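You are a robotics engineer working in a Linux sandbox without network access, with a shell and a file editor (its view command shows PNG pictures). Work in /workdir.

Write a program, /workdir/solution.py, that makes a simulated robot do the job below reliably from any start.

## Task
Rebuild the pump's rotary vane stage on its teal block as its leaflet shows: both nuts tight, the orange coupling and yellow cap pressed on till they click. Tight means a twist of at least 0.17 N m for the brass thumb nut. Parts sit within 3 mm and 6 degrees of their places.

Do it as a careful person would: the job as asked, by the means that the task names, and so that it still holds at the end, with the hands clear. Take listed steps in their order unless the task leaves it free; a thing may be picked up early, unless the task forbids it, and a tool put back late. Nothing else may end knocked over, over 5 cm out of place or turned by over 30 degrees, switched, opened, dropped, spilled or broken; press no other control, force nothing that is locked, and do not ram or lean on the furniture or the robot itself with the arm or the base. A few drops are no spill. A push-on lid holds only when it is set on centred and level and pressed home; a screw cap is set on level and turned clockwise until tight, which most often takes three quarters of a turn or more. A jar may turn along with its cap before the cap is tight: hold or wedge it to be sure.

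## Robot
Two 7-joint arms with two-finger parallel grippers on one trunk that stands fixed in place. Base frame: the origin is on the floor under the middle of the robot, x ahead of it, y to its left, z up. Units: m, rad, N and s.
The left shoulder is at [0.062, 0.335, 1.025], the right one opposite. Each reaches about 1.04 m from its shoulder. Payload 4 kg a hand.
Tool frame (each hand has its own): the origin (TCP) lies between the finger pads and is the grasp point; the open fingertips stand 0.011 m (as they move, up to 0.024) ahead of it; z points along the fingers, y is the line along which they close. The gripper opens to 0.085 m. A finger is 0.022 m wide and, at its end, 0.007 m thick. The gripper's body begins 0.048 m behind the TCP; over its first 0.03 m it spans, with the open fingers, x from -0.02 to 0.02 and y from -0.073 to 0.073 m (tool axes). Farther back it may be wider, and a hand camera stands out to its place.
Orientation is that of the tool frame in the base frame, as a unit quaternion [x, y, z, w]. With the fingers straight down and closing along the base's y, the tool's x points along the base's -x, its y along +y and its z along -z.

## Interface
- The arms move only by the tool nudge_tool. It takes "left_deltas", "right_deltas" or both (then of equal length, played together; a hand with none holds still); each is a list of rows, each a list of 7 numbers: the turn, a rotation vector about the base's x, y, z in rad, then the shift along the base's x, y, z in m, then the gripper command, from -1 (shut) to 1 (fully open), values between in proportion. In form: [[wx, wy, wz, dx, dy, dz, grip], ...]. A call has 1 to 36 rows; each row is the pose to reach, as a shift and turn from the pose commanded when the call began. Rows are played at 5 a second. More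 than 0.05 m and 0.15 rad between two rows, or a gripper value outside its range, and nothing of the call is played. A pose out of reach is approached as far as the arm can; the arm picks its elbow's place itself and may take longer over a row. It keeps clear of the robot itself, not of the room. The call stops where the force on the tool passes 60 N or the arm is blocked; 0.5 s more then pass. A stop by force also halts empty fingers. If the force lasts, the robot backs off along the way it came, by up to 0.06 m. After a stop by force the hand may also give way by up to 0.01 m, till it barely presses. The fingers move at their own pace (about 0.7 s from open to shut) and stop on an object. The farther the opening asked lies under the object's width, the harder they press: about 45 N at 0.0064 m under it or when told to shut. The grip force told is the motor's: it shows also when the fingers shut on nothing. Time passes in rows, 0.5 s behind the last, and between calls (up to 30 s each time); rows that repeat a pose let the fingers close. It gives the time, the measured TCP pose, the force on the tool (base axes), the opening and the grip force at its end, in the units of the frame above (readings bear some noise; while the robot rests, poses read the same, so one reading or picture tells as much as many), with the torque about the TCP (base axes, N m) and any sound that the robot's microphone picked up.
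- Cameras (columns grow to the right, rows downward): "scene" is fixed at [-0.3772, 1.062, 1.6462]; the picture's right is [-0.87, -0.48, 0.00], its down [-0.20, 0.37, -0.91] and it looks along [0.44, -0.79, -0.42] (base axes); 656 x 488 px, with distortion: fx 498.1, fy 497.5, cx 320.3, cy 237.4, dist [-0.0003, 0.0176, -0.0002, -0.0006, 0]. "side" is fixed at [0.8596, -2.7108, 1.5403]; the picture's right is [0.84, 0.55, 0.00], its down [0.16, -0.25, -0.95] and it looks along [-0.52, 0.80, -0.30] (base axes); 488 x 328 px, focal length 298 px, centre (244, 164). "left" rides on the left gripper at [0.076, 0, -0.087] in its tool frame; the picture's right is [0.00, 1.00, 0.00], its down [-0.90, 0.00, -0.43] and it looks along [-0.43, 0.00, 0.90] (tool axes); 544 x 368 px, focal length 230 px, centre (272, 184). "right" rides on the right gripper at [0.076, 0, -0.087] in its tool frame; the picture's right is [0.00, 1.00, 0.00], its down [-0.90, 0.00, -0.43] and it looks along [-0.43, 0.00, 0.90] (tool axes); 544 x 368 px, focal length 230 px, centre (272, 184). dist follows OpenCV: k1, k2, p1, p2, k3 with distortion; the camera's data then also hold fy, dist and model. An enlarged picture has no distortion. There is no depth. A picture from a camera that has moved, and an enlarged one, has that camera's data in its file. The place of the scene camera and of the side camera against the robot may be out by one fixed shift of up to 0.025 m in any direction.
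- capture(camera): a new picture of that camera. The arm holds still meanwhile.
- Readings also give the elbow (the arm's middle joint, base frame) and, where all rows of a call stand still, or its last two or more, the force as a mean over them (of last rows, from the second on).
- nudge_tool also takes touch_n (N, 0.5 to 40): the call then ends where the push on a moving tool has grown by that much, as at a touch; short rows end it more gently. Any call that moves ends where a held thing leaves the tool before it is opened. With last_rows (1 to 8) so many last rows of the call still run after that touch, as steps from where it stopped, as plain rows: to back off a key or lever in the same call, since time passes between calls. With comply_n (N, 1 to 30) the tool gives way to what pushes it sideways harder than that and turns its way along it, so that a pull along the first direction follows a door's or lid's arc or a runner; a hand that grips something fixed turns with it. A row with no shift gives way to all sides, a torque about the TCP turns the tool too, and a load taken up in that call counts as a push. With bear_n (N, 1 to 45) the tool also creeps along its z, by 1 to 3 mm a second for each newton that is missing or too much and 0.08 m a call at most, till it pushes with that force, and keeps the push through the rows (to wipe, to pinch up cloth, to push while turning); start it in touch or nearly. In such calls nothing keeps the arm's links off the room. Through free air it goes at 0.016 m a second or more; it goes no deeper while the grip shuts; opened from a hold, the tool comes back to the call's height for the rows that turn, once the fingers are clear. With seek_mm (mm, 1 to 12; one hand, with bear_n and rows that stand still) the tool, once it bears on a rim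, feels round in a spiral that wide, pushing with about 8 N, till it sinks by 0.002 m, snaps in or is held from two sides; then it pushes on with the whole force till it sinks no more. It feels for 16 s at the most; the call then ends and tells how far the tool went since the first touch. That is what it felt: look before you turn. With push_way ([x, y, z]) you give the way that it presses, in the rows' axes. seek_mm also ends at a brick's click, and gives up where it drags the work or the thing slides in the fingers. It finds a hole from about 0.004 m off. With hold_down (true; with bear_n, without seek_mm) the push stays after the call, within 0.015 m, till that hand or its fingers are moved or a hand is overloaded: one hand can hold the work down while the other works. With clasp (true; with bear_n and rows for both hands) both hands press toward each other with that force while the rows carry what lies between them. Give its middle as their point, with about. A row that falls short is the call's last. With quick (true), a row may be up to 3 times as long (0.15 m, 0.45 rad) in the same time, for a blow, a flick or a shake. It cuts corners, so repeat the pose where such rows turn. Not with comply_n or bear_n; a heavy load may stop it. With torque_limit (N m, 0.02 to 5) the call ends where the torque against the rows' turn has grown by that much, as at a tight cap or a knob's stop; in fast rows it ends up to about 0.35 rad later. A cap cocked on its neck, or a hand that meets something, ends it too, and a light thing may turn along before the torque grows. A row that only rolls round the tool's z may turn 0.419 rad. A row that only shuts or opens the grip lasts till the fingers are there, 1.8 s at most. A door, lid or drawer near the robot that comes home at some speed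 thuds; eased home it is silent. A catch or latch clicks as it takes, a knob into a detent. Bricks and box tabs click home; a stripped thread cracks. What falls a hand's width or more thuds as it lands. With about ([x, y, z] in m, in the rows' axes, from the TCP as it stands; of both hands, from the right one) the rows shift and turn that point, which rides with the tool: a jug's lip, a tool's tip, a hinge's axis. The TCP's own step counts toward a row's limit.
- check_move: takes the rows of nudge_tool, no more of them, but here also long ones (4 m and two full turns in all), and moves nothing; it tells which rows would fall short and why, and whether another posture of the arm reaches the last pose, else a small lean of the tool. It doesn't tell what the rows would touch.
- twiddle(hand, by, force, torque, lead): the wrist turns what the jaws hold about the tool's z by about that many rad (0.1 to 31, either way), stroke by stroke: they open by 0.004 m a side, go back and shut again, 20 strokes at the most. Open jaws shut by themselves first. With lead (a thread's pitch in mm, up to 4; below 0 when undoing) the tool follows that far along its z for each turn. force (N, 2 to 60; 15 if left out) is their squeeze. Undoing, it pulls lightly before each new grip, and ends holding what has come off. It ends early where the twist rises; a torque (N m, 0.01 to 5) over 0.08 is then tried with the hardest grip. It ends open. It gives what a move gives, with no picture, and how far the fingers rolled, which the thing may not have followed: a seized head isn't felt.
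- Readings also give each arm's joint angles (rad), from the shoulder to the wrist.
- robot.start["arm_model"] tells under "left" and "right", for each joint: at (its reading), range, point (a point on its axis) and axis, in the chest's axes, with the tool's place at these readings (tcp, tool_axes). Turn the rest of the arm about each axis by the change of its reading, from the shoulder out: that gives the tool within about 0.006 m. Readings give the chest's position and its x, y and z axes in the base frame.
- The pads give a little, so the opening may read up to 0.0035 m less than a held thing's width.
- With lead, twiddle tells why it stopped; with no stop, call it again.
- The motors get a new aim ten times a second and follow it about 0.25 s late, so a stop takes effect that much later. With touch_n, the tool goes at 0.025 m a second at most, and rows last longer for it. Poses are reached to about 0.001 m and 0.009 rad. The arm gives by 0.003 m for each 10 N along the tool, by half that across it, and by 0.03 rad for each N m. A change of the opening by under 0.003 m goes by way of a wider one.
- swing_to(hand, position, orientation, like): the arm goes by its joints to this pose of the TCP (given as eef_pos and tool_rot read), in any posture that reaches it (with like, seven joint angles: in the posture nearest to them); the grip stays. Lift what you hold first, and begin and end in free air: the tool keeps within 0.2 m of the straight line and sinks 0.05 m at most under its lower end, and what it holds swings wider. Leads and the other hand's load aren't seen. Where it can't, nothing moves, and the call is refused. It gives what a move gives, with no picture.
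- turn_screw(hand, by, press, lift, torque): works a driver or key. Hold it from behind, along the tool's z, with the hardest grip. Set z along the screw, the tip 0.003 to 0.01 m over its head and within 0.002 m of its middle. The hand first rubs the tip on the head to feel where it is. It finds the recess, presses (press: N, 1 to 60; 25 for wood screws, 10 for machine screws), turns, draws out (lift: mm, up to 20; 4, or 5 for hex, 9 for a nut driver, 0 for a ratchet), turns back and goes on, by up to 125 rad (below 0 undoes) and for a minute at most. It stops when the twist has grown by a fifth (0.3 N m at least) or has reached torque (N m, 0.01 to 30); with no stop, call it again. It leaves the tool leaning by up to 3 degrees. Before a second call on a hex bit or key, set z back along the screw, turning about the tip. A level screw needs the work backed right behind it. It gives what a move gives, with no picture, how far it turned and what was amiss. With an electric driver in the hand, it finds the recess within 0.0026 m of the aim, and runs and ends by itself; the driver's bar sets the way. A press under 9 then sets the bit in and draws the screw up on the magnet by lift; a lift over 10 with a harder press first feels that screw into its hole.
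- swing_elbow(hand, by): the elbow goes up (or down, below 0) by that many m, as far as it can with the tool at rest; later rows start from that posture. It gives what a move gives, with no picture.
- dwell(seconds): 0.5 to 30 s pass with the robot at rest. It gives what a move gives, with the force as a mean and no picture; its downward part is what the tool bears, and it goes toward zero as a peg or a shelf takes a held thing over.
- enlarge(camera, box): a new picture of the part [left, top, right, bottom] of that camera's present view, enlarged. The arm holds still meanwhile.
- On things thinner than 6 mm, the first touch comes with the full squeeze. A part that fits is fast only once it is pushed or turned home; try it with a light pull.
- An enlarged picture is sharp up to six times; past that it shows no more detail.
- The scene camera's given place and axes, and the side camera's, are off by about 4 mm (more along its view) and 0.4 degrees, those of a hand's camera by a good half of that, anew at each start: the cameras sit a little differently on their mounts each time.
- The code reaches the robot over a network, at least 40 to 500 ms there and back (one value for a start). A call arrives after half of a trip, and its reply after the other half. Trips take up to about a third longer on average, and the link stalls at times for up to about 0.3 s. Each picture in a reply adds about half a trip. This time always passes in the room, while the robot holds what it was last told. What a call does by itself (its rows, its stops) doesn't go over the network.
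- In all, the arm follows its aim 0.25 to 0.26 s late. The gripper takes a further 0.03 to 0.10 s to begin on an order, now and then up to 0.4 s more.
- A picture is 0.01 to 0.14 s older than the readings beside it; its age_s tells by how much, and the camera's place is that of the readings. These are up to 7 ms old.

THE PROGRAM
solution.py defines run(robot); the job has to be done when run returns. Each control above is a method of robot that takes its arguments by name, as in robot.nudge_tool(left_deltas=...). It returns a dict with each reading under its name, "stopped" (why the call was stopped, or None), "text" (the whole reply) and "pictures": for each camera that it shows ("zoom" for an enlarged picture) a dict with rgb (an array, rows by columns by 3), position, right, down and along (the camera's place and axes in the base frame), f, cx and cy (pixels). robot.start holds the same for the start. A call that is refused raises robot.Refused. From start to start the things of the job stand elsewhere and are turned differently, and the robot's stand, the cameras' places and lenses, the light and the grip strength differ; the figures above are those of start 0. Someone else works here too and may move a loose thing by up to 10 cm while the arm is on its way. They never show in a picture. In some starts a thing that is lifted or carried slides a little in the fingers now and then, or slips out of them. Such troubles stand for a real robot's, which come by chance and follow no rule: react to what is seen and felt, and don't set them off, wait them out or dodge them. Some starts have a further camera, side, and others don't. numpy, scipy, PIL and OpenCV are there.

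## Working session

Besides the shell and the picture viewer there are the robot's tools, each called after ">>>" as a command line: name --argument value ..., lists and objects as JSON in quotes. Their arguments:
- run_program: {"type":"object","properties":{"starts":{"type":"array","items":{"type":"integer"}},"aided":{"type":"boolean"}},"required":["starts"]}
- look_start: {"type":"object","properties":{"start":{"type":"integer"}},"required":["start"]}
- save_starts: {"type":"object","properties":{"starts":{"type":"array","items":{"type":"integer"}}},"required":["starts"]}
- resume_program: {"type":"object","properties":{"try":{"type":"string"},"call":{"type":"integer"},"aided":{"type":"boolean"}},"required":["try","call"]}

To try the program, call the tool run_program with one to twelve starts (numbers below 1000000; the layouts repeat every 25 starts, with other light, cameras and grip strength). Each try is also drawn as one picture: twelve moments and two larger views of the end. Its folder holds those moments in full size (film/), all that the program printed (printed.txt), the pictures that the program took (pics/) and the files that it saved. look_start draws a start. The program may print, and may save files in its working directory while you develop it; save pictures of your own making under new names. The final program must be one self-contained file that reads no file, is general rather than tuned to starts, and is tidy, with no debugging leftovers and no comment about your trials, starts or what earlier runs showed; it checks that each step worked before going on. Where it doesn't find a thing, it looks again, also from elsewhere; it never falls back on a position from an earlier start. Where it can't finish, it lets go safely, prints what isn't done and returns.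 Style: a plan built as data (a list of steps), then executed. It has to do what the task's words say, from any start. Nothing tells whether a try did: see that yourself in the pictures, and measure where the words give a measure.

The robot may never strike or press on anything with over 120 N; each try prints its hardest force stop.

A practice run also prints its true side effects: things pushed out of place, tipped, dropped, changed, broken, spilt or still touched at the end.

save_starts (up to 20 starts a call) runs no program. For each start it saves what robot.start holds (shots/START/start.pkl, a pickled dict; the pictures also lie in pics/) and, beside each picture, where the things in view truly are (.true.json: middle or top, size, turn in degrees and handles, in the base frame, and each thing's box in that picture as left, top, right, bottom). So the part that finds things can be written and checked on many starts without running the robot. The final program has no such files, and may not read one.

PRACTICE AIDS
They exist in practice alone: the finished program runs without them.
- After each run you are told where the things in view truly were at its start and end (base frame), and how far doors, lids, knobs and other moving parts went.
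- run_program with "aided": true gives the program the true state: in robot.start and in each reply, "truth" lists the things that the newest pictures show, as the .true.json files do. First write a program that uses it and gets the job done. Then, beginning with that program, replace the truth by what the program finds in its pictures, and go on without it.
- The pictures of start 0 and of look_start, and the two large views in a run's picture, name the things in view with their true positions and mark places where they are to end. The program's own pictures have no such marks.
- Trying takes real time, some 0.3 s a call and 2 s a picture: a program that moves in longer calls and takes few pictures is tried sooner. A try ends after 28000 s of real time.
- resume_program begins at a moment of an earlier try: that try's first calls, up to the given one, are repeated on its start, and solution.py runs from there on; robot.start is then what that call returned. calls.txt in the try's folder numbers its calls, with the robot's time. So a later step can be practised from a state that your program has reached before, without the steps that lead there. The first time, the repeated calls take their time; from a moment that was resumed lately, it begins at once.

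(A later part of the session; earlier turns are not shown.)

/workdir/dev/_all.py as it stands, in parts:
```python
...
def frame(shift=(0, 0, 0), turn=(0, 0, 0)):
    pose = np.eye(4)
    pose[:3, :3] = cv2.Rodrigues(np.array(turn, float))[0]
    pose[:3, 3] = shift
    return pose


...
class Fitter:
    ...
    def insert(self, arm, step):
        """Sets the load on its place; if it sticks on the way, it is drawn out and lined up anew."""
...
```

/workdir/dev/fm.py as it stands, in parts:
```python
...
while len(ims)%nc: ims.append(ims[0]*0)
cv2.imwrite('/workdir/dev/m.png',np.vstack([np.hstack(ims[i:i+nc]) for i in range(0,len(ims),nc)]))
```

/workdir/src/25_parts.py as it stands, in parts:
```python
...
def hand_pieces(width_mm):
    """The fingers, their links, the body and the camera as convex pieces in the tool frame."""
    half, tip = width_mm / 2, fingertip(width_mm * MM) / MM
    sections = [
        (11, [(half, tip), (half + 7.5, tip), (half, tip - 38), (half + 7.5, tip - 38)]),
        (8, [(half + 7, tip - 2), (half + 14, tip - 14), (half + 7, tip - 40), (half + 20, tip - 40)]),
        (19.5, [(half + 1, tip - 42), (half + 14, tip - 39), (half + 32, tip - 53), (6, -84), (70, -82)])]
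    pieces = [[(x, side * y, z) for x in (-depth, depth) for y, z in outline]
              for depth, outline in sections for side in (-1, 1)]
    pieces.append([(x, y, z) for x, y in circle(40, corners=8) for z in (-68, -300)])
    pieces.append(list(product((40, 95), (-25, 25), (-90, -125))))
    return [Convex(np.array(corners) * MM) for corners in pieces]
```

```bash
cd /workdir && cp -r src old/src_v6 && python - <<'E'
import sys; sys.path.insert(0,'dev')
p='src/25_parts.py'; s=open(p).read()
old="    pieces.append(list(product((40, 95), (-25, 25), (-90, -125))))\n"
new="    pieces.append(list(product((-57, 0), (-27, 27), (-80, -110))))\n"+old
assert old in s
s=s.replace(old,new).replace("The fingers, their links, the body and the camera as convex pieces in the tool frame.","The fingers, their links, the body, its back and the camera as convex pieces in the tool frame.")
open(p,'w').write(s)
E
cat dev/t6.py; cat dev/t13.py
```

```text
# offline planning test: every step on every layout, and fallen parts
from off import *
import time
def drag(f,t):
    def stop(arm,g): raise KeyError(f'[drag {arm.side[0]} {180-tilt_of(g)/DEG:.0f}]')
    f.bench.go_over=stop
    try: f.drag_clear(t); return '[none]'
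    except KeyError as e:
        t.pose=frame(f.bench.way_out(t))@t.pose; return e.args[0]+str(f.next_move(st,t) is not None)
rng=np.random.default_rng(0)
for s in map(int,sys.argv[2:]):
    f=Fitter(Fake(start(s)),PLAN); b=f.bench; b.table=0.74; T=truths(s); out=[]; t0=time.time()
    for t in b.things:
        m=[u for u in T if u.kind is t.kind]
        if m: t.pose=m[0].pose; T.remove(m[0]); b.ground.append(t.middle[:2])
    for st in PLAN:
        t=b.loose(st.kind)[0]
        if t.pose is not None:
          home=t.pose
          for fall in ([None] if sys.argv[1]=='n' else st.kind.falls):
            if fall:
                t.pose=home; p=(*Thing(t.kind,(b.free_places(t,UPRIGHT,b.arms[rng.integers(2)])+[home])[0]).middle[:2],0.74); t.pose=yawed(rng.uniform(0,6.28),p)@t.kind.rest(fall)
            r=st.kind.name[-5:]+(str(fall[0]) if fall else '')+':'
            for k in range(4):
                try: arm,g,fl=f.next_move(st,t)
                except TypeError: r+='FAIL'+drag(f,t); break
                r+=f"{arm.side[0]}{180-tilt_of(t.pose@g.tool)/DEG:.0f}"
                if fl: break
                fl,t.pose=next((fl,p) for fl in t.kind.landings if (p:=f.best_goal(arm,inverse(g.tool),g.width,f.on_table(t,fl,arm),0.002,b.clearance(t))[1]) is not None); r+=f'>{fl[0]}>'
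                if fl in t.kind.topples: t.pose=yawed(bearing(t.pose[:,2]),(*t.middle[:2],.74))@t.kind.rest(t.kind.falls[0] if fl[0]>90 else UPRIGHT)
            out.append(r)
        t.pose=f.place_of(st); t.fitted=True
    print(s,*out,f'{time.time()-t0:.0f}s',flush=True)
# offline: a part is moved by up to 10 cm, close to something else; is there a move?
from off import *
import time
def drag(f,t):
    def stop(arm,g): raise KeyError(f'[drag {arm.side[0]} {180-tilt_of(g)/DEG:.0f}]')
    f.bench.go_over=stop
    try: f.drag_clear(t); return '[none]'
    except KeyError as e:
        t.pose=frame(f.bench.way_out(t))@t.pose; return e.args[0]+str(f.next_move(st,t) is not None)
mode=sys.argv[1]
for s in map(int,sys.argv[2:]):
    rng=np.random.default_rng(s)
    f=Fitter(Fake(start(s)),PLAN); b=f.bench; b.table=0.74; T=truths(s); out=[]; t0=time.time()
    for t in b.things:
        m=[u for u in T if u.kind is t.kind]
        if m: t.pose=m[0].pose; T.remove(m[0]); b.ground.append(t.middle[:2])
    for st in PLAN:
        t=b.loose(st.kind)[0]
        if t.pose is not None:
          home=t.pose
          for rep in range(4 if st.kind is STATOR else 1):
            fall=UPRIGHT if mode=='m' else st.kind.falls[rng.integers(len(st.kind.falls))]
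            best=None; lo=0.008 if mode=='m' else 0.0
            for k in range(25):
                a=rng.uniform(0,6.28); d=rng.uniform(0.04,0.1); p=home[:3,3]+(d*np.cos(a),d*np.sin(a),0); p[2]=.74
                t.pose=yawed(bearing(home[:,0]) if mode=='m' else rng.uniform(0,6.28),p)@t.kind.rest(fall)
                gp=min(min(o.outside(t.cloud).min(),t.outside(o.cloud).min()) for o in b.known(t))
                if gp>lo and (best is None or gp<best[0]): best=gp,t.pose
            if not best: t.pose=home; continue
            t.pose=best[1]
            r=st.kind.name[-5:]+str(fall[0])+f'({best[0]/MM:.0f}):'
            for k in range(4):
                try: arm,g,fl=f.next_move(st,t)
                except TypeError: r+='FAIL'+drag(f,t); break
                r+=f"{arm.side[0]}{180-tilt_of(t.pose@g.tool)/DEG:.0f}"+('w' if t.kind is STATOR and g.width<0.01 else '')
                if fl: break
                fl,t.pose=next((fl,p) for fl in t.kind.landings if (p:=f.best_goal(arm,inverse(g.tool),g.width,f.on_table(t,fl,arm),0.002,b.clearance(t))[1]) is not None); r+=f'>{fl[0]}>'
                if fl in t.kind.topples: t.pose=yawed(bearing(t.pose[:,2]),(*t.middle[:2],.74))@t.kind.rest(t.kind.falls[0] if fl[0]>90 else UPRIGHT)
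                if mode!='m': break
            if 'FAIL' in r or (mode=='m' and '>' in r): out.append(r)
        t.pose=f.place_of(st); t.fitted=True
    print(s,*out,f'{time.time()-t0:.0f}s',flush=True)
```

```bash
cd /workdir/dev && (timeout 560 python t6.py n $(seq 0 24) > tmp/n.txt 2>&1 &  timeout 560 python t6.py f 0 3 6 9 12 15 > tmp/f.txt 2>&1; wait); cut -c1-170 tmp/n.txt; grep -o "[a-z]*[0-9]*:[^ ]*FAIL[^ ]* [^ ]* [^ ]*" tmp/f.txt; wc -l tmp/f.txt
```

```text
0 tator:l0 rotor:l24 vane:l16 vane:l16>0>l0 cover:l0 b nut:l0 b nut:l8 pling:l8 ainer:l8 oppet:r8 cap:l0 3s
1 tator:l0 rotor:r16 vane:r0 vane:l16 cover:l0 b nut:l0 b nut:l0 pling:l0 ainer:l8 oppet:r0 cap:r0 2s
2 tator:l0 rotor:l16 vane:l16 vane:l16 cover:l0 b nut:r8 b nut:l0 pling:l0 ainer:l0 oppet:l0 cap:l0 2s
3 tator:l0 rotor:l16 vane:l0 vane:l8 cover:r24 b nut:l0 b nut:l0 pling:l0 ainer:l8 oppet:l0 cap:l0 2s
4 tator:l0 rotor:r24 vane:r24 vane:l24 cover:l0 b nut:l0 b nut:l0 pling:l8 ainer:r0 oppet:r0 cap:r0 2s
5 tator:r0 rotor:r0 vane:r0 vane:r0 cover:r16 b nut:r0 b nut:r0 pling:l24 ainer:l0 oppet:r0 cap:r8 2s
6 tator:l0 rotor:l16 vane:l8 vane:l16 cover:l0 b nut:r8 b nut:l0 pling:l0 ainer:l0 oppet:l0 cap:r0 2s
7 tator:l0 rotor:l8 vane:l0 vane:l0 cover:l0 b nut:l0 b nut:r16 pling:l8 ainer:l0 oppet:l0 cap:r24 3s
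8 tator:l0 rotor:l8 vane:l0 vane:l0 cover:r16 b nut:l0 b nut:l0 pling:l24 ainer:l0 oppet:l0 cap:l0 2s
9 tator:l0 rotor:r8 vane:r0 vane:r0 cover:l0 b nut:l0 b nut:l8 pling:l0 ainer:l0 oppet:r0 cap:l8 2s
10 tator:l0 rotor:r24 vane:l8 vane:l24 cover:l0 b nut:l0 b nut:l0 pling:l24 ainer:l8 oppet:l8 cap:l0 2s
11 tator:l0 rotor:l16 vane:l8 vane:l8 cover:r24 b nut:l0 b nut:l0 pling:l0 ainer:l0 oppet:l0 cap:l8 2s
12 tator:r0 rotor:r0 vane:r0 vane:r0 cover:r0 b nut:r0 b nut:l0 ainer:r24 oppet:r0 cap:r8 2s
13 tator:l0 rotor:l8 cover:r16 b nut:l0 b nut:l24 pling:l0 ainer:l0 oppet:l0 cap:l0 2s
14 tator:r0 rotor:r0 vane:r0 vane:r0 cover:r0 b nut:r0 b nut:r0 pling:r0 ainer:r16 oppet:r0 cap:r0 2s
15 tator:l0 rotor:r16 vane:r0 vane:r16 cover:l0 b nut:l16 b nut:r0 pling:r0 ainer:r0 oppet:r16 cap:l0 2s
16 tator:l0 rotor:l16 vane:l8 vane:l32 cover:r8 b nut:l0 b nut:l16 pling:l0 ainer:l0 oppet:l0 cap:l0 3s
17 tator:r0 rotor:r0 vane:r0 vane:r0 cover:r0 b nut:r0 b nut:l16 pling:r16 ainer:r8 oppet:r0 cap:r8 2s
18 tator:l0 rotor:l8 vane:l0 vane:l0 cover:r16 b nut:l0 b nut:l0 pling:l24 ainer:l0 oppet:l0 cap:r0 2s
19 tator:r0 rotor:r0 vane:r0 vane:r0 cover:r0 b nut:r16 b nut:r0 pling:r0 ainer:l0 oppet:r8 cap:r16 2s
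20 tator:l0 rotor:l16 vane:r0 vane:l16 cover:r0 b nut:l0 b nut:r0 pling:l0 ainer:l0 oppet:r0 cap:l0 2s
21 tator:l0 rotor:r8 vane:r0 vane:r0 cover:l0 b nut:r0 b nut:r0 pling:l0 ainer:l0 oppet:r0 cap:l16 2s
22 tator:l0 rotor:r24 vane:r16 vane:l32 cover:r0 b nut:r0 b nut:r0 pling:r0 ainer:l0 oppet:r8 cap:r8 3s
23 tator:l0 rotor:l16 vane:l0 vane:l8 cover:r8 b nut:l0 b nut:l0 pling:l0 ainer:l0 oppet:l0 cap:l0 2s
24 tator:l0 rotor:r0 vane:l0 vane:r0 cover:r0 b nut:r0 b nut:r0 pling:l0 ainer:r0 cap:r0 2s
6 tmp/f.txt
```

```bash
cd /workdir && cat src/*.py > solution.py && python -c "import runpy; runpy.run_path('solution.py')" && grep -c "Rec\b\|_DROP\|open(" solution.py; md5sum solution.py
```

```text
0
f6710dfa7b91a089eee7ef6d55c2951f  solution.py
```

>>> run_program --starts '[75,76,77,78,79,80,81,82,83,84,85,86]'

```text
start 75: the program ran to its end; ended at 1161 s after 521 calls; force stops 0; side effects: none; picture: runs/032_start75/film.png
truly, at the start (base frame, m): pump block middle [0.709, 0.118, 0.775], turned -139.0 degrees; pump stator middle [0.578, 0.249, 0.754], turned 57.0 degrees; slotted rotor middle [0.792, 0.043, 0.782], turned -39.0 degrees; pump vane middle [0.73, -0.034, 0.771], turned -39.0 degrees; pump vane middle [0.76, 0.003, 0.771], turned -39.0 degrees; stator cover middle [0.416, 0.201, 0.75], turned -74.0 degrees; inlet strainer middle [0.456, 0.323, 0.752], turned 111.0 degrees; exhaust poppet middle [0.699, -0.072, 0.757], turned -39.0 degrees; brass thumb nut middle [0.757, 0.298, 0.748], turned 121.0 degrees; brass thumb nut middle [0.67, 0.315, 0.748], turned 58.0 degrees; drive coupling middle [0.586, -0.052, 0.75], turned 88.0 degrees; exhaust cap middle [0.521, 0.07, 0.755], turned -154.0 degrees; rotary vane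 stage leaflet middle [0.887, 0.396, 0.873], turned -48.0 degrees
truly, at the end (base frame, m): pump block middle [0.709, 0.118, 0.775], turned -139.0 degrees; pump stator middle [0.71, 0.118, 0.778], turned 41.0 degrees; slotted rotor middle [0.711, 0.116, 0.788], turned 41.0 degrees; stator cover middle [0.709, 0.118, 0.802], turned -139.0 degrees; inlet strainer middle [0.777, 0.178, 0.76], turned 47.0 degrees; exhaust poppet middle [0.642, 0.059, 0.776], turned -47.0 degrees; brass thumb nut middle [0.673, 0.086, 0.808], turned 108.0 degrees; brass thumb nut middle [0.745, 0.15, 0.808], turned 20.0 degrees; drive coupling middle [0.711, 0.116, 0.823], turned 23.0 degrees; exhaust cap middle [0.642, 0.059, 0.779], turned -113.0 degrees
Done: stator over the studs
Done: rotor into the stator
Done: first vane into its slot
  the vane is not between the fingers, which shut to 0 mm
  no vane shows from anywhere
  no vane shows from anywhere
Done: second vane into its slot
Done: cover on, red dot to red dot
Done: first nut on and tight
Done: second nut on and tight
  the coupling does not show where it was
Done: coupling pressed on the shaft
Done: strainer into IN
Done: poppet into OUT
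Done: cap pressed on over the poppet

start 76: the program ran to its end; ended at 866 s after 384 calls; force stops 0; side effects: none; picture: runs/032_start76/film.png
truly, at the start (base frame, m): pump block middle [0.593, 0.031, 0.775], turned -51.0 degrees; pump stator middle [0.456, 0.208, 0.754], turned -26.0 degrees; slotted rotor middle [0.75, -0.05, 0.782], turned -48.0 degrees; pump vane middle [0.677, -0.117, 0.771], turned -48.0 degrees; pump vane middle [0.711, -0.085, 0.771], turned -48.0 degrees; stator cover middle [0.373, 0.044, 0.75], turned -68.0 degrees; inlet strainer middle [0.734, 0.116, 0.752], turned -163.0 degrees; exhaust poppet middle [0.64, -0.15, 0.757], turned -48.0 degrees; brass thumb nut middle [0.681, 0.143, 0.748], turned -82.0 degrees; brass thumb nut middle [0.587, 0.195, 0.748], turned 57.0 degrees; drive coupling middle [0.417, -0.085, 0.75], turned 161.0 degrees; exhaust cap middle [0.483, -0.053, 0.755], turned 39.0 degrees; rotor stand middle [0.695, -0.1, 0.753], turned -48.0 degrees
truly, at the end (base frame, m): pump block middle [0.593, 0.031, 0.775], turned -51.0 degrees; pump stator middle [0.593, 0.031, 0.778], turned -51.0 degrees; slotted rotor middle [0.595, 0.032, 0.788], turned -51.0 degrees; stator cover middle [0.593, 0.031, 0.802], turned -51.0 degrees; inlet strainer middle [0.536, 0.1, 0.76], turned 176.0 degrees; exhaust poppet middle [0.65, -0.039, 0.776], turned -51.0 degrees; brass thumb nut middle [0.623, -0.006, 0.808], turned -99.0 degrees; brass thumb nut middle [0.562, 0.068, 0.808], turned 24.0 degrees; drive coupling middle [0.595, 0.032, 0.823], turned 170.0 degrees; exhaust cap middle [0.65, -0.039, 0.779], turned -10.0 degrees; door lever middle [0.538, 0.766, 1.021], turned to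 -0.0 degrees (shut 0.0, open 40.0); door middle [0.334, 0.97, 0.999], turned to 0.0 degrees (shut 0.0, open 100.0)
truly, parts that move: door lever turns from 0 (shut) to 40 (open) degrees: -0 at the start, -0 to -0 on the way, -0 at the end; door turns from 0 (shut) to 100 (open) degrees: 0 at the start, 0 to 0 on the way, 0 at the end
  the stator does not show where it was
Done: stator over the studs
Done: rotor into the stator
Done: first vane into its slot
Done: second vane into its slot
Done: cover on, red dot to red dot
Done: first nut on and tight
Done: second nut on and tight
Done: coupling pressed on the shaft
Done: strainer into IN
Done: poppet into OUT
Done: cap pressed on over the poppet

start 77: the program ran to its end; ended at 71 s after 34 calls; force stops 0; side effects: none; picture: runs/032_start77/film.png
truly, at the start (base frame, m): pump block middle [0.559, 0.157, 0.775], turned -50.0 degrees; pump stator middle [0.451, 0.061, 0.754], turned -118.0 degrees; slotted rotor middle [0.8, 0.101, 0.782], turned -55.0 degrees; stator cover middle [0.506, -0.067, 0.75], turned -155.0 degrees; inlet strainer middle [0.529, 0.316, 0.752], turned -32.0 degrees; exhaust poppet middle [0.679, 0.016, 0.757], turned -55.0 degrees; brass thumb nut middle [0.322, 0.077, 0.748], turned 67.0 degrees; brass thumb nut middle [0.542, 0.034, 0.748], turned -36.0 degrees; drive coupling middle [0.661, 0.216, 0.75], turned 61.0 degrees; exhaust cap middle [0.406, -0.041, 0.755], turned -158.0 degrees; funnel cup middle [0.767, -0.131, 0.774], turned -45.0 degrees; funnel lid middle [0.732, -0.244, 0.753], turned -45.0 degrees; rotor stand middle [0.74, 0.058, 0.753], turned -55.0 degrees; rubber bung middle [0.81, -0.216, 0.751], turned -45.0 degrees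; side-arm flask middle [0.88, -0.114, 0.792], turned 105.0 degrees; rotary vane stage leaflet middle [0.806, 0.323, 0.873], turned -48.0 degrees
truly, at the end (base frame, m): pump block middle [0.559, 0.157, 0.775], turned -50.0 degrees; pump stator middle [0.451, 0.061, 0.754], turned -118.0 degrees; slotted rotor middle [0.8, 0.101, 0.782], turned -55.0 degrees; pump vane middle [0.719, 0.044, 0.771], turned -55.0 degrees; pump vane middle [0.758, 0.071, 0.771], turned -55.0 degrees; stator cover middle [0.506, -0.067, 0.75], turned -155.0 degrees; inlet strainer middle [0.529, 0.316, 0.752], turned -32.0 degrees; exhaust poppet middle [0.679, 0.016, 0.757], turned -55.0 degrees; brass thumb nut middle [0.322, 0.077, 0.748], turned 67.0 degrees; brass thumb nut middle [0.542, 0.034, 0.748], turned -36.0 degrees; drive coupling middle [0.661, 0.216, 0.75], turned 61.0 degrees; exhaust cap middle [0.406, -0.041, 0.755], turned -158.0 degrees; door lever middle [0.538, 0.837, 1.021], turned to -0.0 degrees (shut 0.0, open 40.0)
truly, parts that move: door lever turns from 0 (shut) to 40 (open) degrees: -0 at the start, -0 to -0 on the way, -0 at the end
Gave up: Blocked('the left arm fell short of a pose')
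Not done: stator over the studs; rotor into the stator; first vane into its slot; second vane into its slot; cover on, red dot to red dot; first nut on and tight; second nut on and tight; coupling pressed on the shaft; strainer into IN; poppet into OUT; cap pressed on over the poppet

start 78: the program ran to its end; ended at 785 s after 322 calls; force stops 0; side effects: none; picture: runs/032_start78/film.png
truly, at the start (base frame, m): pump block middle [0.604, 0.221, 0.775], turned -45.0 degrees; pump stator middle [0.495, 0.394, 0.754], turned 150.0 degrees; slotted rotor middle [0.793, 0.127, 0.782], turned -58.0 degrees; pump vane middle [0.709, 0.074, 0.771], turned -58.0 degrees; pump vane middle [0.749, 0.099, 0.771], turned -58.0 degrees; stator cover middle [0.347, 0.216, 0.75], turned 54.0 degrees; inlet strainer middle [0.41, 0.364, 0.752], turned 141.0 degrees; exhaust poppet middle [0.668, 0.048, 0.757], turned -58.0 degrees; brass thumb nut middle [0.533, 0.109, 0.748], turned -106.0 degrees; brass thumb nut middle [0.433, 0.141, 0.748], turned 60.0 degrees; drive coupling middle [0.713, 0.305, 0.75], turned 10.0 degrees; exhaust cap middle [0.479, 0.206, 0.755], turned -49.0 degrees; rotary vane stage leaflet middle [0.866, 0.385, 0.873], turned -51.0 degrees
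truly, at the end (base frame, m): pump block middle [0.604, 0.221, 0.775], turned -45.0 degrees; pump stator middle [0.604, 0.221, 0.778], turned 135.0 degrees; stator cover middle [0.604, 0.221, 0.802], turned -45.0 degrees; inlet strainer middle [0.541, 0.285, 0.76], turned 127.0 degrees; brass thumb nut middle [0.638, 0.187, 0.808], turned -120.0 degrees; brass thumb nut middle [0.57, 0.255, 0.808], turned 23.0 degrees; drive coupling middle [0.606, 0.223, 0.823], turned 26.0 degrees; exhaust cap middle [0.667, 0.158, 0.779], turned -18.0 degrees
Done: stator over the studs
Done: rotor into the stator
Done: first vane into its slot
Done: second vane into its slot
Done: cover on, red dot to red dot
Done: first nut on and tight
Done: second nut on and tight
Done: coupling pressed on the shaft
Done: strainer into IN
Done: poppet into OUT
Done: cap pressed on over the poppet

start 79: the program ran to its end; ended at 895 s after 391 calls; force stops 0; side effects: none; picture: runs/032_start79/film.png
truly, at the start (base frame, m): pump block middle [0.6, 0.044, 0.775], turned -42.0 degrees; pump stator middle [0.602, 0.186, 0.754], turned 131.0 degrees; slotted rotor middle [0.83, -0.029, 0.782], turned -61.0 degrees; pump vane middle [0.744, -0.076, 0.771], turned -61.0 degrees; pump vane middle [0.785, -0.054, 0.771], turned -61.0 degrees; stator cover middle [0.433, 0.204, 0.75], turned -139.0 degrees; inlet strainer middle [0.338, 0.115, 0.752], turned -82.0 degrees; exhaust poppet middle [0.7, -0.1, 0.757], turned -61.0 degrees; brass thumb nut middle [0.459, 0.049, 0.748], turned 47.0 degrees; brass thumb nut middle [0.547, -0.088, 0.748], turned 135.0 degrees; drive coupling middle [0.734, 0.061, 0.75], turned 153.0 degrees; exhaust cap middle [0.525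, -0.17, 0.755], turned -95.0 degrees; rotary vane stage leaflet middle [0.818, 0.221, 0.873], turned -47.0 degrees; funnel cup middle [0.767, -0.202, 0.774], turned -45.0 degrees; rotor stand middle [0.765, -0.064, 0.753], turned -61.0 degrees
truly, at the end (base frame, m): pump block middle [0.6, 0.044, 0.775], turned -42.0 degrees; pump stator middle [0.6, 0.044, 0.778], turned 138.0 degrees; slotted rotor middle [0.602, 0.046, 0.788], turned -41.0 degrees; stator cover middle [0.6, 0.044, 0.802], turned -42.0 degrees; inlet strainer middle [0.532, 0.105, 0.76], turned -1.0 degrees; brass thumb nut middle [0.636, 0.012, 0.808], turned 50.0 degrees; brass thumb nut middle [0.564, 0.076, 0.808], turned -29.0 degrees; drive coupling middle [0.602, 0.046, 0.824], turned 141.0 degrees; exhaust cap middle [0.667, -0.016, 0.779], turned -106.0 degrees; door middle [0.334, 0.97, 0.999], turned to 0.0 degrees (shut 0.0, open 100.0)
truly, parts that move: door turns from 0 (shut) to 100 (open) degrees: 0 at the start, 0 to 0 on the way, 0 at the end
Done: stator over the studs
Done: rotor into the stator
Done: first vane into its slot
Done: second vane into its slot
Done: cover on, red dot to red dot
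Done: first nut on and tight
  the thumb nut has slipped out of the fingers
Done: second nut on and tight
Done: coupling pressed on the shaft
Done: strainer into IN
Done: poppet into OUT
Done: cap pressed on over the poppet

start 80: the program ran to its end; ended at 1104 s after 456 calls; force stops 0; side effects: none; picture: runs/032_start80/film.png
truly, at the start (base frame, m): pump block middle [0.539, -0.284, 0.775], turned -63.0 degrees; pump stator middle [0.516, -0.046, 0.754], turned -35.0 degrees; slotted rotor middle [0.613, -0.506, 0.782], turned -104.0 degrees; pump vane middle [0.516, -0.483, 0.771], turned -104.0 degrees; pump vane middle [0.562, -0.494, 0.771], turned -104.0 degrees; stator cover middle [0.333, -0.405, 0.75], turned -19.0 degrees; inlet strainer middle [0.338, -0.251, 0.752], turned -41.0 degrees; exhaust poppet middle [0.469, -0.471, 0.757], turned -104.0 degrees; brass thumb nut middle [0.423, -0.124, 0.748], turned 95.0 degrees; brass thumb nut middle [0.405, -0.05, 0.748], turned -110.0 degrees; drive coupling middle [0.279, -0.212, 0.75], turned -64.0 degrees; exhaust cap middle [0.407, -0.25, 0.755], turned 143.0 degrees; funnel cup middle [0.45, -0.585, 0.774], turned -90.0 degrees; rubber bung middle [0.42, -0.675, 0.751], turned -90.0 degrees; side-arm flask middle [0.541, -0.653, 0.792], turned 60.0 degrees; funnel lid middle [0.345, -0.64, 0.753], turned -90.0 degrees
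truly, at the end (base frame, m): pump block middle [0.539, -0.284, 0.775], turned -63.0 degrees; pump stator middle [0.539, -0.283, 0.778], turned 117.0 degrees; slotted rotor middle [0.542, -0.282, 0.788], turned -62.0 degrees; stator cover middle [0.539, -0.283, 0.802], turned -63.0 degrees; inlet strainer middle [0.313, -0.288, 0.752], turned -70.0 degrees; exhaust poppet middle [0.469, -0.471, 0.757], turned -104.0 degrees; brass thumb nut middle [0.561, -0.327, 0.808], turned 38.0 degrees; brass thumb nut middle [0.517, -0.241, 0.808], turned 124.0 degrees; drive coupling middle [0.542, -0.282, 0.824], turned 26.0 degrees; exhaust cap middle [0.407, -0.25, 0.755], turned 143.0 degrees; funnel cup middle [0.45, -0.585, 0.774], turned -90.0 degrees; funnel lid middle [0.345, -0.64, 0.753], turned -90.0 degrees; rubber bung middle [0.42, -0.675, 0.751], turned -90.0 degrees; side-arm flask middle [0.541, -0.653, 0.792], turned 60.0 degrees; rotor stand middle [0.541, -0.489, 0.753], turned -104.0 degrees; flask weight ring middle [0.47, -0.79, 0.753], turned -90.0 degrees
  the stator has slipped out of the fingers
Done: stator over the studs
Done: rotor into the stator
Done: first vane into its slot
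Done: second vane into its slot
Done: cover on, red dot to red dot
Done: first nut on and tight
Done: second nut on and tight
Done: coupling pressed on the shaft
  the strainer does not show where it was
  the strainer has slipped out of the fingers
  the right hand was stopped: stopped in row 1 (right hand): the held thing left the tool; the commanded pose is now the measured one
  the strainer does not show where it was
  the strainer does not show where it was
  the strainer does not show where it was
  the strainer does not show where it was
  the strainer does not show where it was
  the strainer does not show where it was
Gave up: Trouble('9 tries did not do it')
Not done: strainer into IN; poppet into OUT; cap pressed on over the poppet

start 81: the program ran to its end; ended at 880 s after 384 calls; force stops 0; side effects: none; picture: runs/032_start81/film.png
truly, at the start (base frame, m): pump block middle [0.62, 0.172, 0.775], turned -125.0 degrees; pump stator middle [0.53, 0.277, 0.754], turned 123.0 degrees; slotted rotor middle [0.808, 0.115, 0.782], turned -61.0 degrees; pump vane middle [0.721, 0.067, 0.771], turned -61.0 degrees; pump vane middle [0.762, 0.09, 0.771], turned -61.0 degrees; stator cover middle [0.422, 0.214, 0.75], turned 34.0 degrees; inlet strainer middle [0.456, 0.337, 0.752], turned 137.0 degrees; exhaust poppet middle [0.678, 0.043, 0.757], turned -61.0 degrees; brass thumb nut middle [0.318, 0.248, 0.748], turned -77.0 degrees; brass thumb nut middle [0.503, 0.034, 0.748], turned -166.0 degrees; drive coupling middle [0.564, 0.004, 0.75], turned 44.0 degrees; exhaust cap middle [0.464, -0.019, 0.755], turned 68.0 degrees; rotary vane stage leaflet middle [0.762, 0.411, 0.873], turned -52.0 degrees; funnel cup middle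 [0.767, -0.06, 0.774], turned -45.0 degrees; rotor stand middle [0.743, 0.079, 0.753], turned -61.0 degrees; funnel lid middle [0.732, -0.173, 0.753], turned -45.0 degrees
truly, at the end (base frame, m): pump block middle [0.62, 0.172, 0.775], turned -125.0 degrees; pump stator middle [0.62, 0.172, 0.778], turned -125.0 degrees; slotted rotor middle [0.622, 0.17, 0.788], turned -127.0 degrees; stator cover middle [0.619, 0.172, 0.802], turned -125.0 degrees; inlet strainer middle [0.672, 0.245, 0.76], turned 161.0 degrees; brass thumb nut middle [0.647, 0.211, 0.808], turned -175.0 degrees; brass thumb nut middle [0.592, 0.133, 0.808], turned 175.0 degrees; drive coupling middle [0.622, 0.17, 0.823], turned 54.0 degrees; exhaust cap middle [0.567, 0.098, 0.779], turned 79.0 degrees
Done: stator over the studs
Done: rotor into the stator
Done: first vane into its slot
Done: second vane into its slot
Done: cover on, red dot to red dot
Done: first nut on and tight
Done: second nut on and tight
Done: coupling pressed on the shaft
Done: strainer into IN
Done: poppet into OUT
Done: cap pressed on over the poppet

start 82: the program ran to its end; ended at 956 s after 379 calls; force stops 0; side effects: none; picture: runs/032_start82/film.png
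truly, at the start (base frame, m): pump block middle [0.613, 0.182, 0.775], turned -42.0 degrees; pump stator middle [0.51, 0.345, 0.754], turned 37.0 degrees; slotted rotor middle [0.652, -0.033, 0.782], turned -46.0 degrees; pump vane middle [0.58, -0.102, 0.771], turned -46.0 degrees; pump vane middle [0.614, -0.069, 0.771], turned -46.0 degrees; stator cover middle [0.447, 0.009, 0.75], turned -57.0 degrees; inlet strainer middle [0.554, 0.071, 0.752], turned -141.0 degrees; exhaust poppet middle [0.544, -0.136, 0.757], turned -46.0 degrees; brass thumb nut middle [0.562, -0.009, 0.748], turned -47.0 degrees; brass thumb nut middle [0.354, 0.235, 0.748], turned -78.0 degrees; exhaust cap middle [0.277, 0.144, 0.755], turned 171.0 degrees; rotor stand middle [0.598, -0.084, 0.753], turned -46.0 degrees; funnel cup middle [0.767, -0.131, 0.774], turned -45.0 degrees; funnel lid middle [0.732, -0.244, 0.753], turned -45.0 degrees; rubber bung middle [0.81, -0.216, 0.751], turned -45.0 degrees; side-arm flask middle [0.88, -0.114, 0.792], turned 105.0 degrees
truly, at the end (base frame, m): pump block middle [0.613, 0.182, 0.775], turned -42.0 degrees; pump stator middle [0.613, 0.182, 0.778], turned -42.0 degrees; slotted rotor middle [0.615, 0.184, 0.788], turned -41.0 degrees; pump vane middle [0.604, 0.193, 0.777], turned -38.0 degrees; pump vane middle [0.624, 0.176, 0.777], turned -39.0 degrees; stator cover middle [0.613, 0.182, 0.802], turned -42.0 degrees; inlet strainer middle [0.546, 0.242, 0.76], turned -137.0 degrees; exhaust poppet middle [0.681, 0.122, 0.776], turned 3.0 degrees; brass thumb nut middle [0.649, 0.15, 0.808], turned -58.0 degrees; brass thumb nut middle [0.577, 0.214, 0.808], turned 175.0 degrees; drive coupling middle [0.615, 0.184, 0.823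], turned -114.0 degrees; exhaust cap middle [0.68, 0.122, 0.779], turned 114.0 degrees; door lever middle [0.538, 0.837, 1.021], turned to -0.0 degrees (shut 0.0, open 40.0)
truly, parts that move: door lever turns from 0 (shut) to 40 (open) degrees: -0 at the start, -0 to -0 on the way, -0 at the end
Done: stator over the studs
Done: rotor into the stator
Done: first vane into its slot
Done: second vane into its slot
  the cover has slipped out of the fingers
Done: cover on, red dot to red dot
Done: first nut on and tight
Done: second nut on and tight
Done: coupling pressed on the shaft
Done: strainer into IN
Done: poppet into OUT
Done: cap pressed on over the poppet

start 83: the program ran to its end; ended at 815 s after 373 calls; force stops 0; side effects: none; picture: runs/032_start83/film.png
truly, at the start (base frame, m): pump block middle [0.599, 0.22, 0.775], turned -31.0 degrees; pump stator middle [0.508, 0.404, 0.754], turned -128.0 degrees; slotted rotor middle [0.732, 0.085, 0.782], turned -52.0 degrees; pump vane middle [0.654, 0.024, 0.771], turned -52.0 degrees; pump vane middle [0.691, 0.053, 0.771], turned -52.0 degrees; stator cover middle [0.342, 0.215, 0.75], turned -109.0 degrees; inlet strainer middle [0.567, 0.099, 0.752], turned 17.0 degrees; exhaust poppet middle [0.615, -0.005, 0.757], turned -52.0 degrees; brass thumb nut middle [0.465, 0.199, 0.748], turned -135.0 degrees; brass thumb nut middle [0.375, 0.082, 0.748], turned 177.0 degrees; drive coupling middle [0.813, 0.036, 0.75], turned 148.0 degrees; exhaust cap middle [0.436, 0.057, 0.755], turned -154.0 degrees; rotor stand middle [0.673, 0.04, 0.753], turned -52.0 degrees; rotary vane stage leaflet middle [0.835, 0.372, 0.873], turned -42.0 degrees
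truly, at the end (base frame, m): pump block middle [0.599, 0.22, 0.775], turned -31.0 degrees; pump stator middle [0.599, 0.22, 0.778], turned 149.0 degrees; stator cover middle [0.599, 0.221, 0.802], turned -31.0 degrees; inlet strainer middle [0.522, 0.268, 0.76], turned 45.0 degrees; exhaust poppet middle [0.676, 0.173, 0.776], turned 0.0 degrees; brass thumb nut middle [0.64, 0.195, 0.808], turned -165.0 degrees; brass thumb nut middle [0.558, 0.245, 0.808], turned -179.0 degrees; drive coupling middle [0.601, 0.223, 0.823], turned 147.0 degrees; exhaust cap middle [0.676, 0.174, 0.779], turned -158.0 degrees
Done: stator over the studs
Done: rotor into the stator
Done: first vane into its slot
Done: second vane into its slot
Done: cover on, red dot to red dot
Done: first nut on and tight
Done: second nut on and tight
Done: coupling pressed on the shaft
Done: strainer into IN
Done: poppet into OUT
  the cap does not show where it was
Done: cap pressed on over the poppet

start 84: the program ran to its end; ended at 848 s after 347 calls; force stops 0; side effects: none; picture: runs/032_start84/film.png
truly, at the start (base frame, m): pump block middle [0.578, 0.085, 0.775], turned 138.0 degrees; pump stator middle [0.591, 0.219, 0.754], turned 133.0 degrees; slotted rotor middle [0.756, -0.093, 0.782], turned -76.0 degrees; pump vane middle [0.66, -0.118, 0.771], turned -76.0 degrees; pump vane middle [0.706, -0.106, 0.771], turned -76.0 degrees; stator cover middle [0.377, 0.081, 0.75], turned 88.0 degrees; inlet strainer middle [0.661, 0.132, 0.752], turned 12.0 degrees; exhaust poppet middle [0.613, -0.13, 0.757], turned -76.0 degrees; brass thumb nut middle [0.488, -0.026, 0.748], turned -103.0 degrees; brass thumb nut middle [0.755, 0.112, 0.748], turned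 -93.0 degrees; drive coupling middle [0.477, -0.09, 0.75], turned 90.0 degrees; exhaust cap middle [0.719, 0.064, 0.755], turned 39.0 degrees; rotor stand middle [0.684, -0.111, 0.753], turned -76.0 degrees; rotary vane stage leaflet middle [0.8, 0.306, 0.873], turned -43.0 degrees; funnel lid middle [0.767, -0.279, 0.753], turned -45.0 degrees; funnel cup middle [0.803, -0.166, 0.774], turned -45.0 degrees
truly, at the end (base frame, m): pump block middle [0.578, 0.085, 0.775], turned 138.0 degrees; pump stator middle [0.578, 0.085, 0.778], turned 138.0 degrees; slotted rotor middle [0.577, 0.083, 0.788], turned -41.0 degrees; pump vane middle [0.565, 0.094, 0.777], turned 140.0 degrees; pump vane middle [0.588, 0.074, 0.777], turned 138.0 degrees; stator cover middle [0.579, 0.085, 0.802], turned 138.0 degrees; exhaust poppet middle [0.512, 0.145, 0.776], turned -87.0 degrees; brass thumb nut middle [0.543, 0.117, 0.808], turned -139.0 degrees; brass thumb nut middle [0.614, 0.053, 0.808], turned -105.0 degrees; drive coupling middle [0.577, 0.083, 0.824], turned 108.0 degrees; exhaust cap middle [0.511, 0.145, 0.779], turned 73.0 degrees; door lever middle [0.573, 0.801, 1.021], turned to -0.0 degrees (shut 0.0, open 40.0)
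truly, parts that move: door lever turns from 0 (shut) to 40 (open) degrees: -0 at the start, -0 to -0 on the way, -0 at the end
Done: stator over the studs
Done: rotor into the stator
Done: first vane into its slot
Done: second vane into its slot
Done: cover on, red dot to red dot
Done: first nut on and tight
Done: second nut on and tight
Done: coupling pressed on the shaft
Done: strainer into IN
Done: poppet into OUT
Done: cap pressed on over the poppet

start 85: the program ran to its end; ended at 804 s after 351 calls; force stops 0; side effects: none; picture: runs/032_start85/film.png
truly, at the start (base frame, m): pump block middle [0.636, 0.174, 0.775], turned -16.0 degrees; pump stator middle [0.556, 0.339, 0.754], turned -144.0 degrees; slotted rotor middle [0.803, 0.0, 0.782], turned -66.0 degrees; pump vane middle [0.712, -0.04, 0.771], turned -66.0 degrees; pump vane middle [0.755, -0.021, 0.771], turned -66.0 degrees; stator cover middle [0.543, 0.001, 0.75], turned 139.0 degrees; inlet strainer middle [0.589, -0.13, 0.752], turned 38.0 degrees; exhaust poppet middle [0.667, -0.059, 0.757], turned -66.0 degrees; brass thumb nut middle [0.485, 0.151, 0.748], turned -110.0 degrees; brass thumb nut middle [0.448, 0.065, 0.748], turned -94.0 degrees; drive coupling middle [0.841, 0.133, 0.75], turned 110.0 degrees; exhaust cap middle [0.582, 0.054, 0.755], turned 52.0 degrees; rotary vane stage leaflet middle [0.873, 0.323, 0.873], turned -42.0 degrees
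truly, at the end (base frame, m): pump block middle [0.636, 0.174, 0.775], turned -16.0 degrees; pump stator middle [0.636, 0.174, 0.778], turned 164.0 degrees; slotted rotor middle [0.637, 0.176, 0.788], turned -16.0 degrees; pump vane middle [0.65, 0.172, 0.777], turned 164.0 degrees; pump vane middle [0.622, 0.18, 0.777], turned -16.0 degrees; stator cover middle [0.636, 0.174, 0.802], turned -16.0 degrees; inlet strainer middle [0.55, 0.199, 0.76], turned 143.0 degrees; exhaust poppet middle [0.722, 0.149, 0.776], turned -48.0 degrees; brass thumb nut middle [0.682, 0.16, 0.808], turned -127.0 degrees; brass thumb nut middle [0.59, 0.187, 0.808], turned -111.0 degrees; drive coupling middle [0.637, 0.176, 0.823], turned 109.0 degrees; exhaust cap middle [0.723, 0.149, 0.779], turned 50.0 degrees
  the stator stopped 4 mm short
Done: stator over the studs
Done: rotor into the stator
Done: first vane into its slot
Done: second vane into its slot
  the cover does not show where it was
Done: cover on, red dot to red dot
Done: first nut on and tight
Done: second nut on and tight
Done: coupling pressed on the shaft
Done: strainer into IN
Done: poppet into OUT
Done: cap pressed on over the poppet

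start 86: the program ran to its end; ended at 862 s after 336 calls; force stops 0; side effects: none; picture: runs/032_start86/film.png
truly, at the start (base frame, m): pump block middle [0.633, 0.207, 0.775], turned -86.0 degrees; pump stator middle [0.485, 0.394, 0.754], turned 83.0 degrees; slotted rotor middle [0.777, 0.129, 0.782], turned -41.0 degrees; pump vane middle [0.712, 0.055, 0.771], turned -41.0 degrees; pump vane middle [0.743, 0.09, 0.771], turned -41.0 degrees; stator cover middle [0.353, 0.24, 0.75], turned 16.0 degrees; inlet strainer middle [0.409, 0.139, 0.752], turned 156.0 degrees; exhaust poppet middle [0.68, 0.018, 0.757], turned -41.0 degrees; brass thumb nut middle [0.524, 0.016, 0.748], turned -81.0 degrees; brass thumb nut middle [0.375, 0.09, 0.748], turned 111.0 degrees; drive coupling middle [0.498, -0.044, 0.75], turned -127.0 degrees; exhaust cap middle [0.619, -0.128, 0.755], turned -2.0 degrees; rotary vane stage leaflet middle [0.762, 0.409, 0.873], turned -48.0 degrees; funnel lid middle [0.732, -0.173, 0.753], turned -45.0 degrees; funnel cup middle [0.767, -0.06, 0.774], turned -45.0 degrees
truly, at the end (base frame, m): pump block middle [0.634, 0.207, 0.775], turned -86.0 degrees; pump stator middle [0.634, 0.207, 0.778], turned -86.0 degrees; slotted rotor middle [0.636, 0.207, 0.788], turned -88.0 degrees; stator cover middle [0.634, 0.207, 0.802], turned -86.0 degrees; inlet strainer middle [0.628, 0.298, 0.76], turned 132.0 degrees; brass thumb nut middle [0.637, 0.159, 0.808], turned -121.0 degrees; brass thumb nut middle [0.63, 0.255, 0.808], turned 30.0 degrees; drive coupling middle [0.636, 0.207, 0.823], turned -169.0 degrees; exhaust cap middle [0.64, 0.117, 0.779], turned -58.0 degrees; door lever middle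 [0.538, 0.907, 1.021], turned to -0.0 degrees (shut 0.0, open 40.0)
truly, parts that move: door lever turns from 0 (shut) to 40 (open) degrees: -0 at the start, -0 to -0 on the way, -0 at the end
Done: stator over the studs
Done: rotor into the stator
Done: first vane into its slot
Done: second vane into its slot
Done: cover on, red dot to red dot
Done: first nut on and tight
Done: second nut on and tight
Done: coupling pressed on the shaft
Done: strainer into IN
Done: poppet into OUT
Done: cap pressed on over the poppet
```

```bash
cd /workdir/runs; ls 032_start77 032_start77/pics | tr '\n' ' '; tail -12 032_start77/calls.txt; ls 032_start80/pics | wc -l; ls 032_start80/pics | grep png | tail -90 | tr '\n' ' '; cat 032_start80/pics/$(ls 032_start80/pics | grep json | tail -1)
```

```text
032_start77: calls.txt film film.png pics printed.txt solution.py  032_start77/pics: 000_left.json 000_left.png 000_right.json 000_right.png 000_scene.json 000_scene.png 000_side.json 000_side.png 007_left.json 007_left.png 009_left.json 009_left.png 010_zoom.json 010_zoom.png 013_zoom.json 013_zoom.png 019_left.json 019_left.png 021_left.json 021_left.png 022_zoom.json 022_zoom.png 023_zoom.json 023_zoom.png 025_zoom.json 025_zoom.png 026_zoom.json 026_zoom.png 028_zoom.json 028_zoom.png 029_zoom.json 029_zoom.png 031_zoom.json 031_zoom.png 032_zoom.json 032_zoom.png 033_zoom.json 033_zoom.png 034_zoom.json 034_zoom.png 036_zoom.json 036_zoom.png 037_zoom.json 037_zoom.png 038_zoom.json 038_zoom.png 039_zoom.json 039_zoom.png 040_zoom.json 040_zoom.png 23 55.0 s enlarge
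24 56.3 s enlarge
25 57.2 s enlarge
26 57.9 s enlarge
27 58.6 s enlarge
28 59.3 s enlarge
29 60.6 s enlarge
30 62.0 s enlarge
31 62.6 s enlarge
32 65.2 s nudge_tool
33 67.5 s nudge_tool
34 71.3 s nudge_tool
426
312_zoom.png 313_zoom.png 315_zoom.png 317_zoom.png 321_zoom.png 334_zoom.png 335_zoom.png 339_zoom.png 341_zoom.png 343_zoom.png 345_zoom.png 347_zoom.png 349_zoom.png 351_zoom.png 355_zoom.png 359_zoom.png 360_zoom.png 362_zoom.png 365_zoom.png 368_zoom.png 372_zoom.png 373_zoom.png 375_zoom.png 377_zoom.png 379_left.png 381_left.png 382_zoom.png 383_zoom.png 386_zoom.png 388_zoom.png 392_zoom.png 394_zoom.png 398_zoom.png 405_left.png 407_left.png 408_zoom.png 410_zoom.png 411_zoom.png 415_right.png 417_right.png 418_zoom.png 419_zoom.png 420_zoom.png 422_zoom.png 424_zoom.png 426_zoom.png 428_zoom.png 430_right.png 432_right.png 433_zoom.png 434_zoom.png 435_zoom.png 438_zoom.png 440_zoom.png 442_zoom.png 444_zoom.png 446_right.png 448_right.png 449_zoom.png 450_zoom.png 451_zoom.png 453_zoom.png 457_zoom.png 459_zoom.png 461_right.png 463_right.png 464_zoom.png 465_zoom.png 466_zoom.png 468_zoom.png 470_zoom.png 472_zoom.png 474_right.png 476_right.png 477_zoom.png 478_zoom.png 479_zoom.png 482_zoom.png 484_zoom.png 486_zoom.png 488_zoom.png 490_right.png 492_right.png 493_zoom.png 494_zoom.png 495_zoom.png 497_zoom.png 499_zoom.png 502_zoom.png 504_zoom.png {"position": [0.4285, -0.2985, 0.8615], "right": [-0.0965, -0.9953, -0.0045], "down": [-0.696, 0.0642, 0.7152], "along": [-0.7115, 0.0722, -0.6989], "f": 1142.0, "cx": 254.6, "cy": 169.1, "age_s": 0.035}
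```

```bash
cd /workdir && cat > dev/pp.py <<'E'
# montage of raw pics: pp.py COLS folder n,n,...
import sys,glob,cv2,numpy as np
cols=int(sys.argv[1]); ims=[]
for n in sys.argv[3].split(','):
    f=glob.glob(f'/workdir/runs/{sys.argv[2]}/pics/{int(n):03d}_*.png')[0]
    im=cv2.resize(cv2.imread(f),(408,276) if cols>3 else (544,368)); cv2.putText(im,n,(5,20),0,0.7,(255,0,255),2); ims.append(im)
while len(ims)%cols: ims.append(ims[0]*0)
cv2.imwrite('/workdir/dev/m.png',np.vstack([np.hstack(ims[i:i+cols]) for i in range(0,len(ims),cols)]))
E
python dev/pp.py 4 032_start80 392,394,398,407,410,417,419,420,422,424,426,428,435,438,440,442,444,457,459,504; cat runs/032_start77/calls.txt | head -24 | tr '\n' ';'; for n in 007 009 010 013 019 021 040; do cat runs/032_start77/pics/${n}_*.json; echo; done
```

```text
1 5.2 s nudge_tool;2 8.6 s nudge_tool;3 14.0 s nudge_tool;4 15.1 s nudge_tool;5 15.5 s capture;6 17.2 s nudge_tool;7 17.6 s capture;8 19.7 s enlarge;9 24.3 s nudge_tool;10 24.7 s enlarge;11 28.0 s nudge_tool;12 30.1 s nudge_tool;13 33.7 s nudge_tool;14 34.1 s capture;15 35.9 s nudge_tool;16 36.3 s capture;17 36.9 s enlarge;18 39.0 s enlarge;19 42.1 s enlarge;20 47.6 s enlarge;21 48.5 s enlarge;22 52.9 s enlarge;23 55.0 s enlarge;24 56.3 s enlarge;{"position": [0.5952, 0.0946, 1.1785], "right": [-0.4021, -0.9156, 0.0024], "down": [-0.9, 0.3958, 0.1826], "along": [-0.1681, 0.0712, -0.9832], "f": 229.6, "cx": 272.0, "cy": 184.0, "age_s": 0.085}
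{"position": [0.571, 0.039, 1.1786], "right": [-0.4024, -0.9155, 0.0023], "down": [-0.8999, 0.3961, 0.1828], "along": [-0.1682, 0.0715, -0.9832], "f": 229.6, "cx": 272.0, "cy": 184.0, "age_s": 0.079}
{"position": [0.571, 0.0391, 1.1787], "right": [-0.4024, -0.9155, 0.0023], "down": [-0.8999, 0.3961, 0.1825], "along": [-0.168, 0.0714, -0.9832], "f": 594.9, "cx": 414.5, "cy": 217.7, "age_s": 0.069}
{"position": [0.5715, 0.1924, 0.9914], "right": [0.9449, -0.3273, -0.0029], "down": [-0.2944, -0.8539, 0.4292], "along": [-0.1429, -0.4047, -0.9033], "f": 403.0, "cx": 287.8, "cy": 322.9, "age_s": 0.083}
{"position": [0.5867, 0.1467, 1.1694], "right": [-0.3284, -0.9445, -0.0018], "down": [-0.9286, 0.3225, 0.184], "along": [-0.1731, 0.0621, -0.9829], "f": 229.6, "cx": 272.0, "cy": 184.0, "age_s": 0.082}
{"position": [0.567, 0.0906, 1.1697], "right": [-0.3279, -0.9448, -0.002], "down": [-0.9288, 0.322, 0.1837], "along": [-0.1729, 0.0621, -0.9829], "f": 229.6, "cx": 272.0, "cy": 184.0, "age_s": 0.099}
{"position": [0.5671, 0.0907, 1.1696], "right": [-0.3279, -0.9447, -0.0019], "down": [-0.9288, 0.3221, 0.1838], "along": [-0.173, 0.062, -0.9829], "f": 1156.7, "cx": 161.2, "cy": 806.1, "age_s": 0.088}
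```

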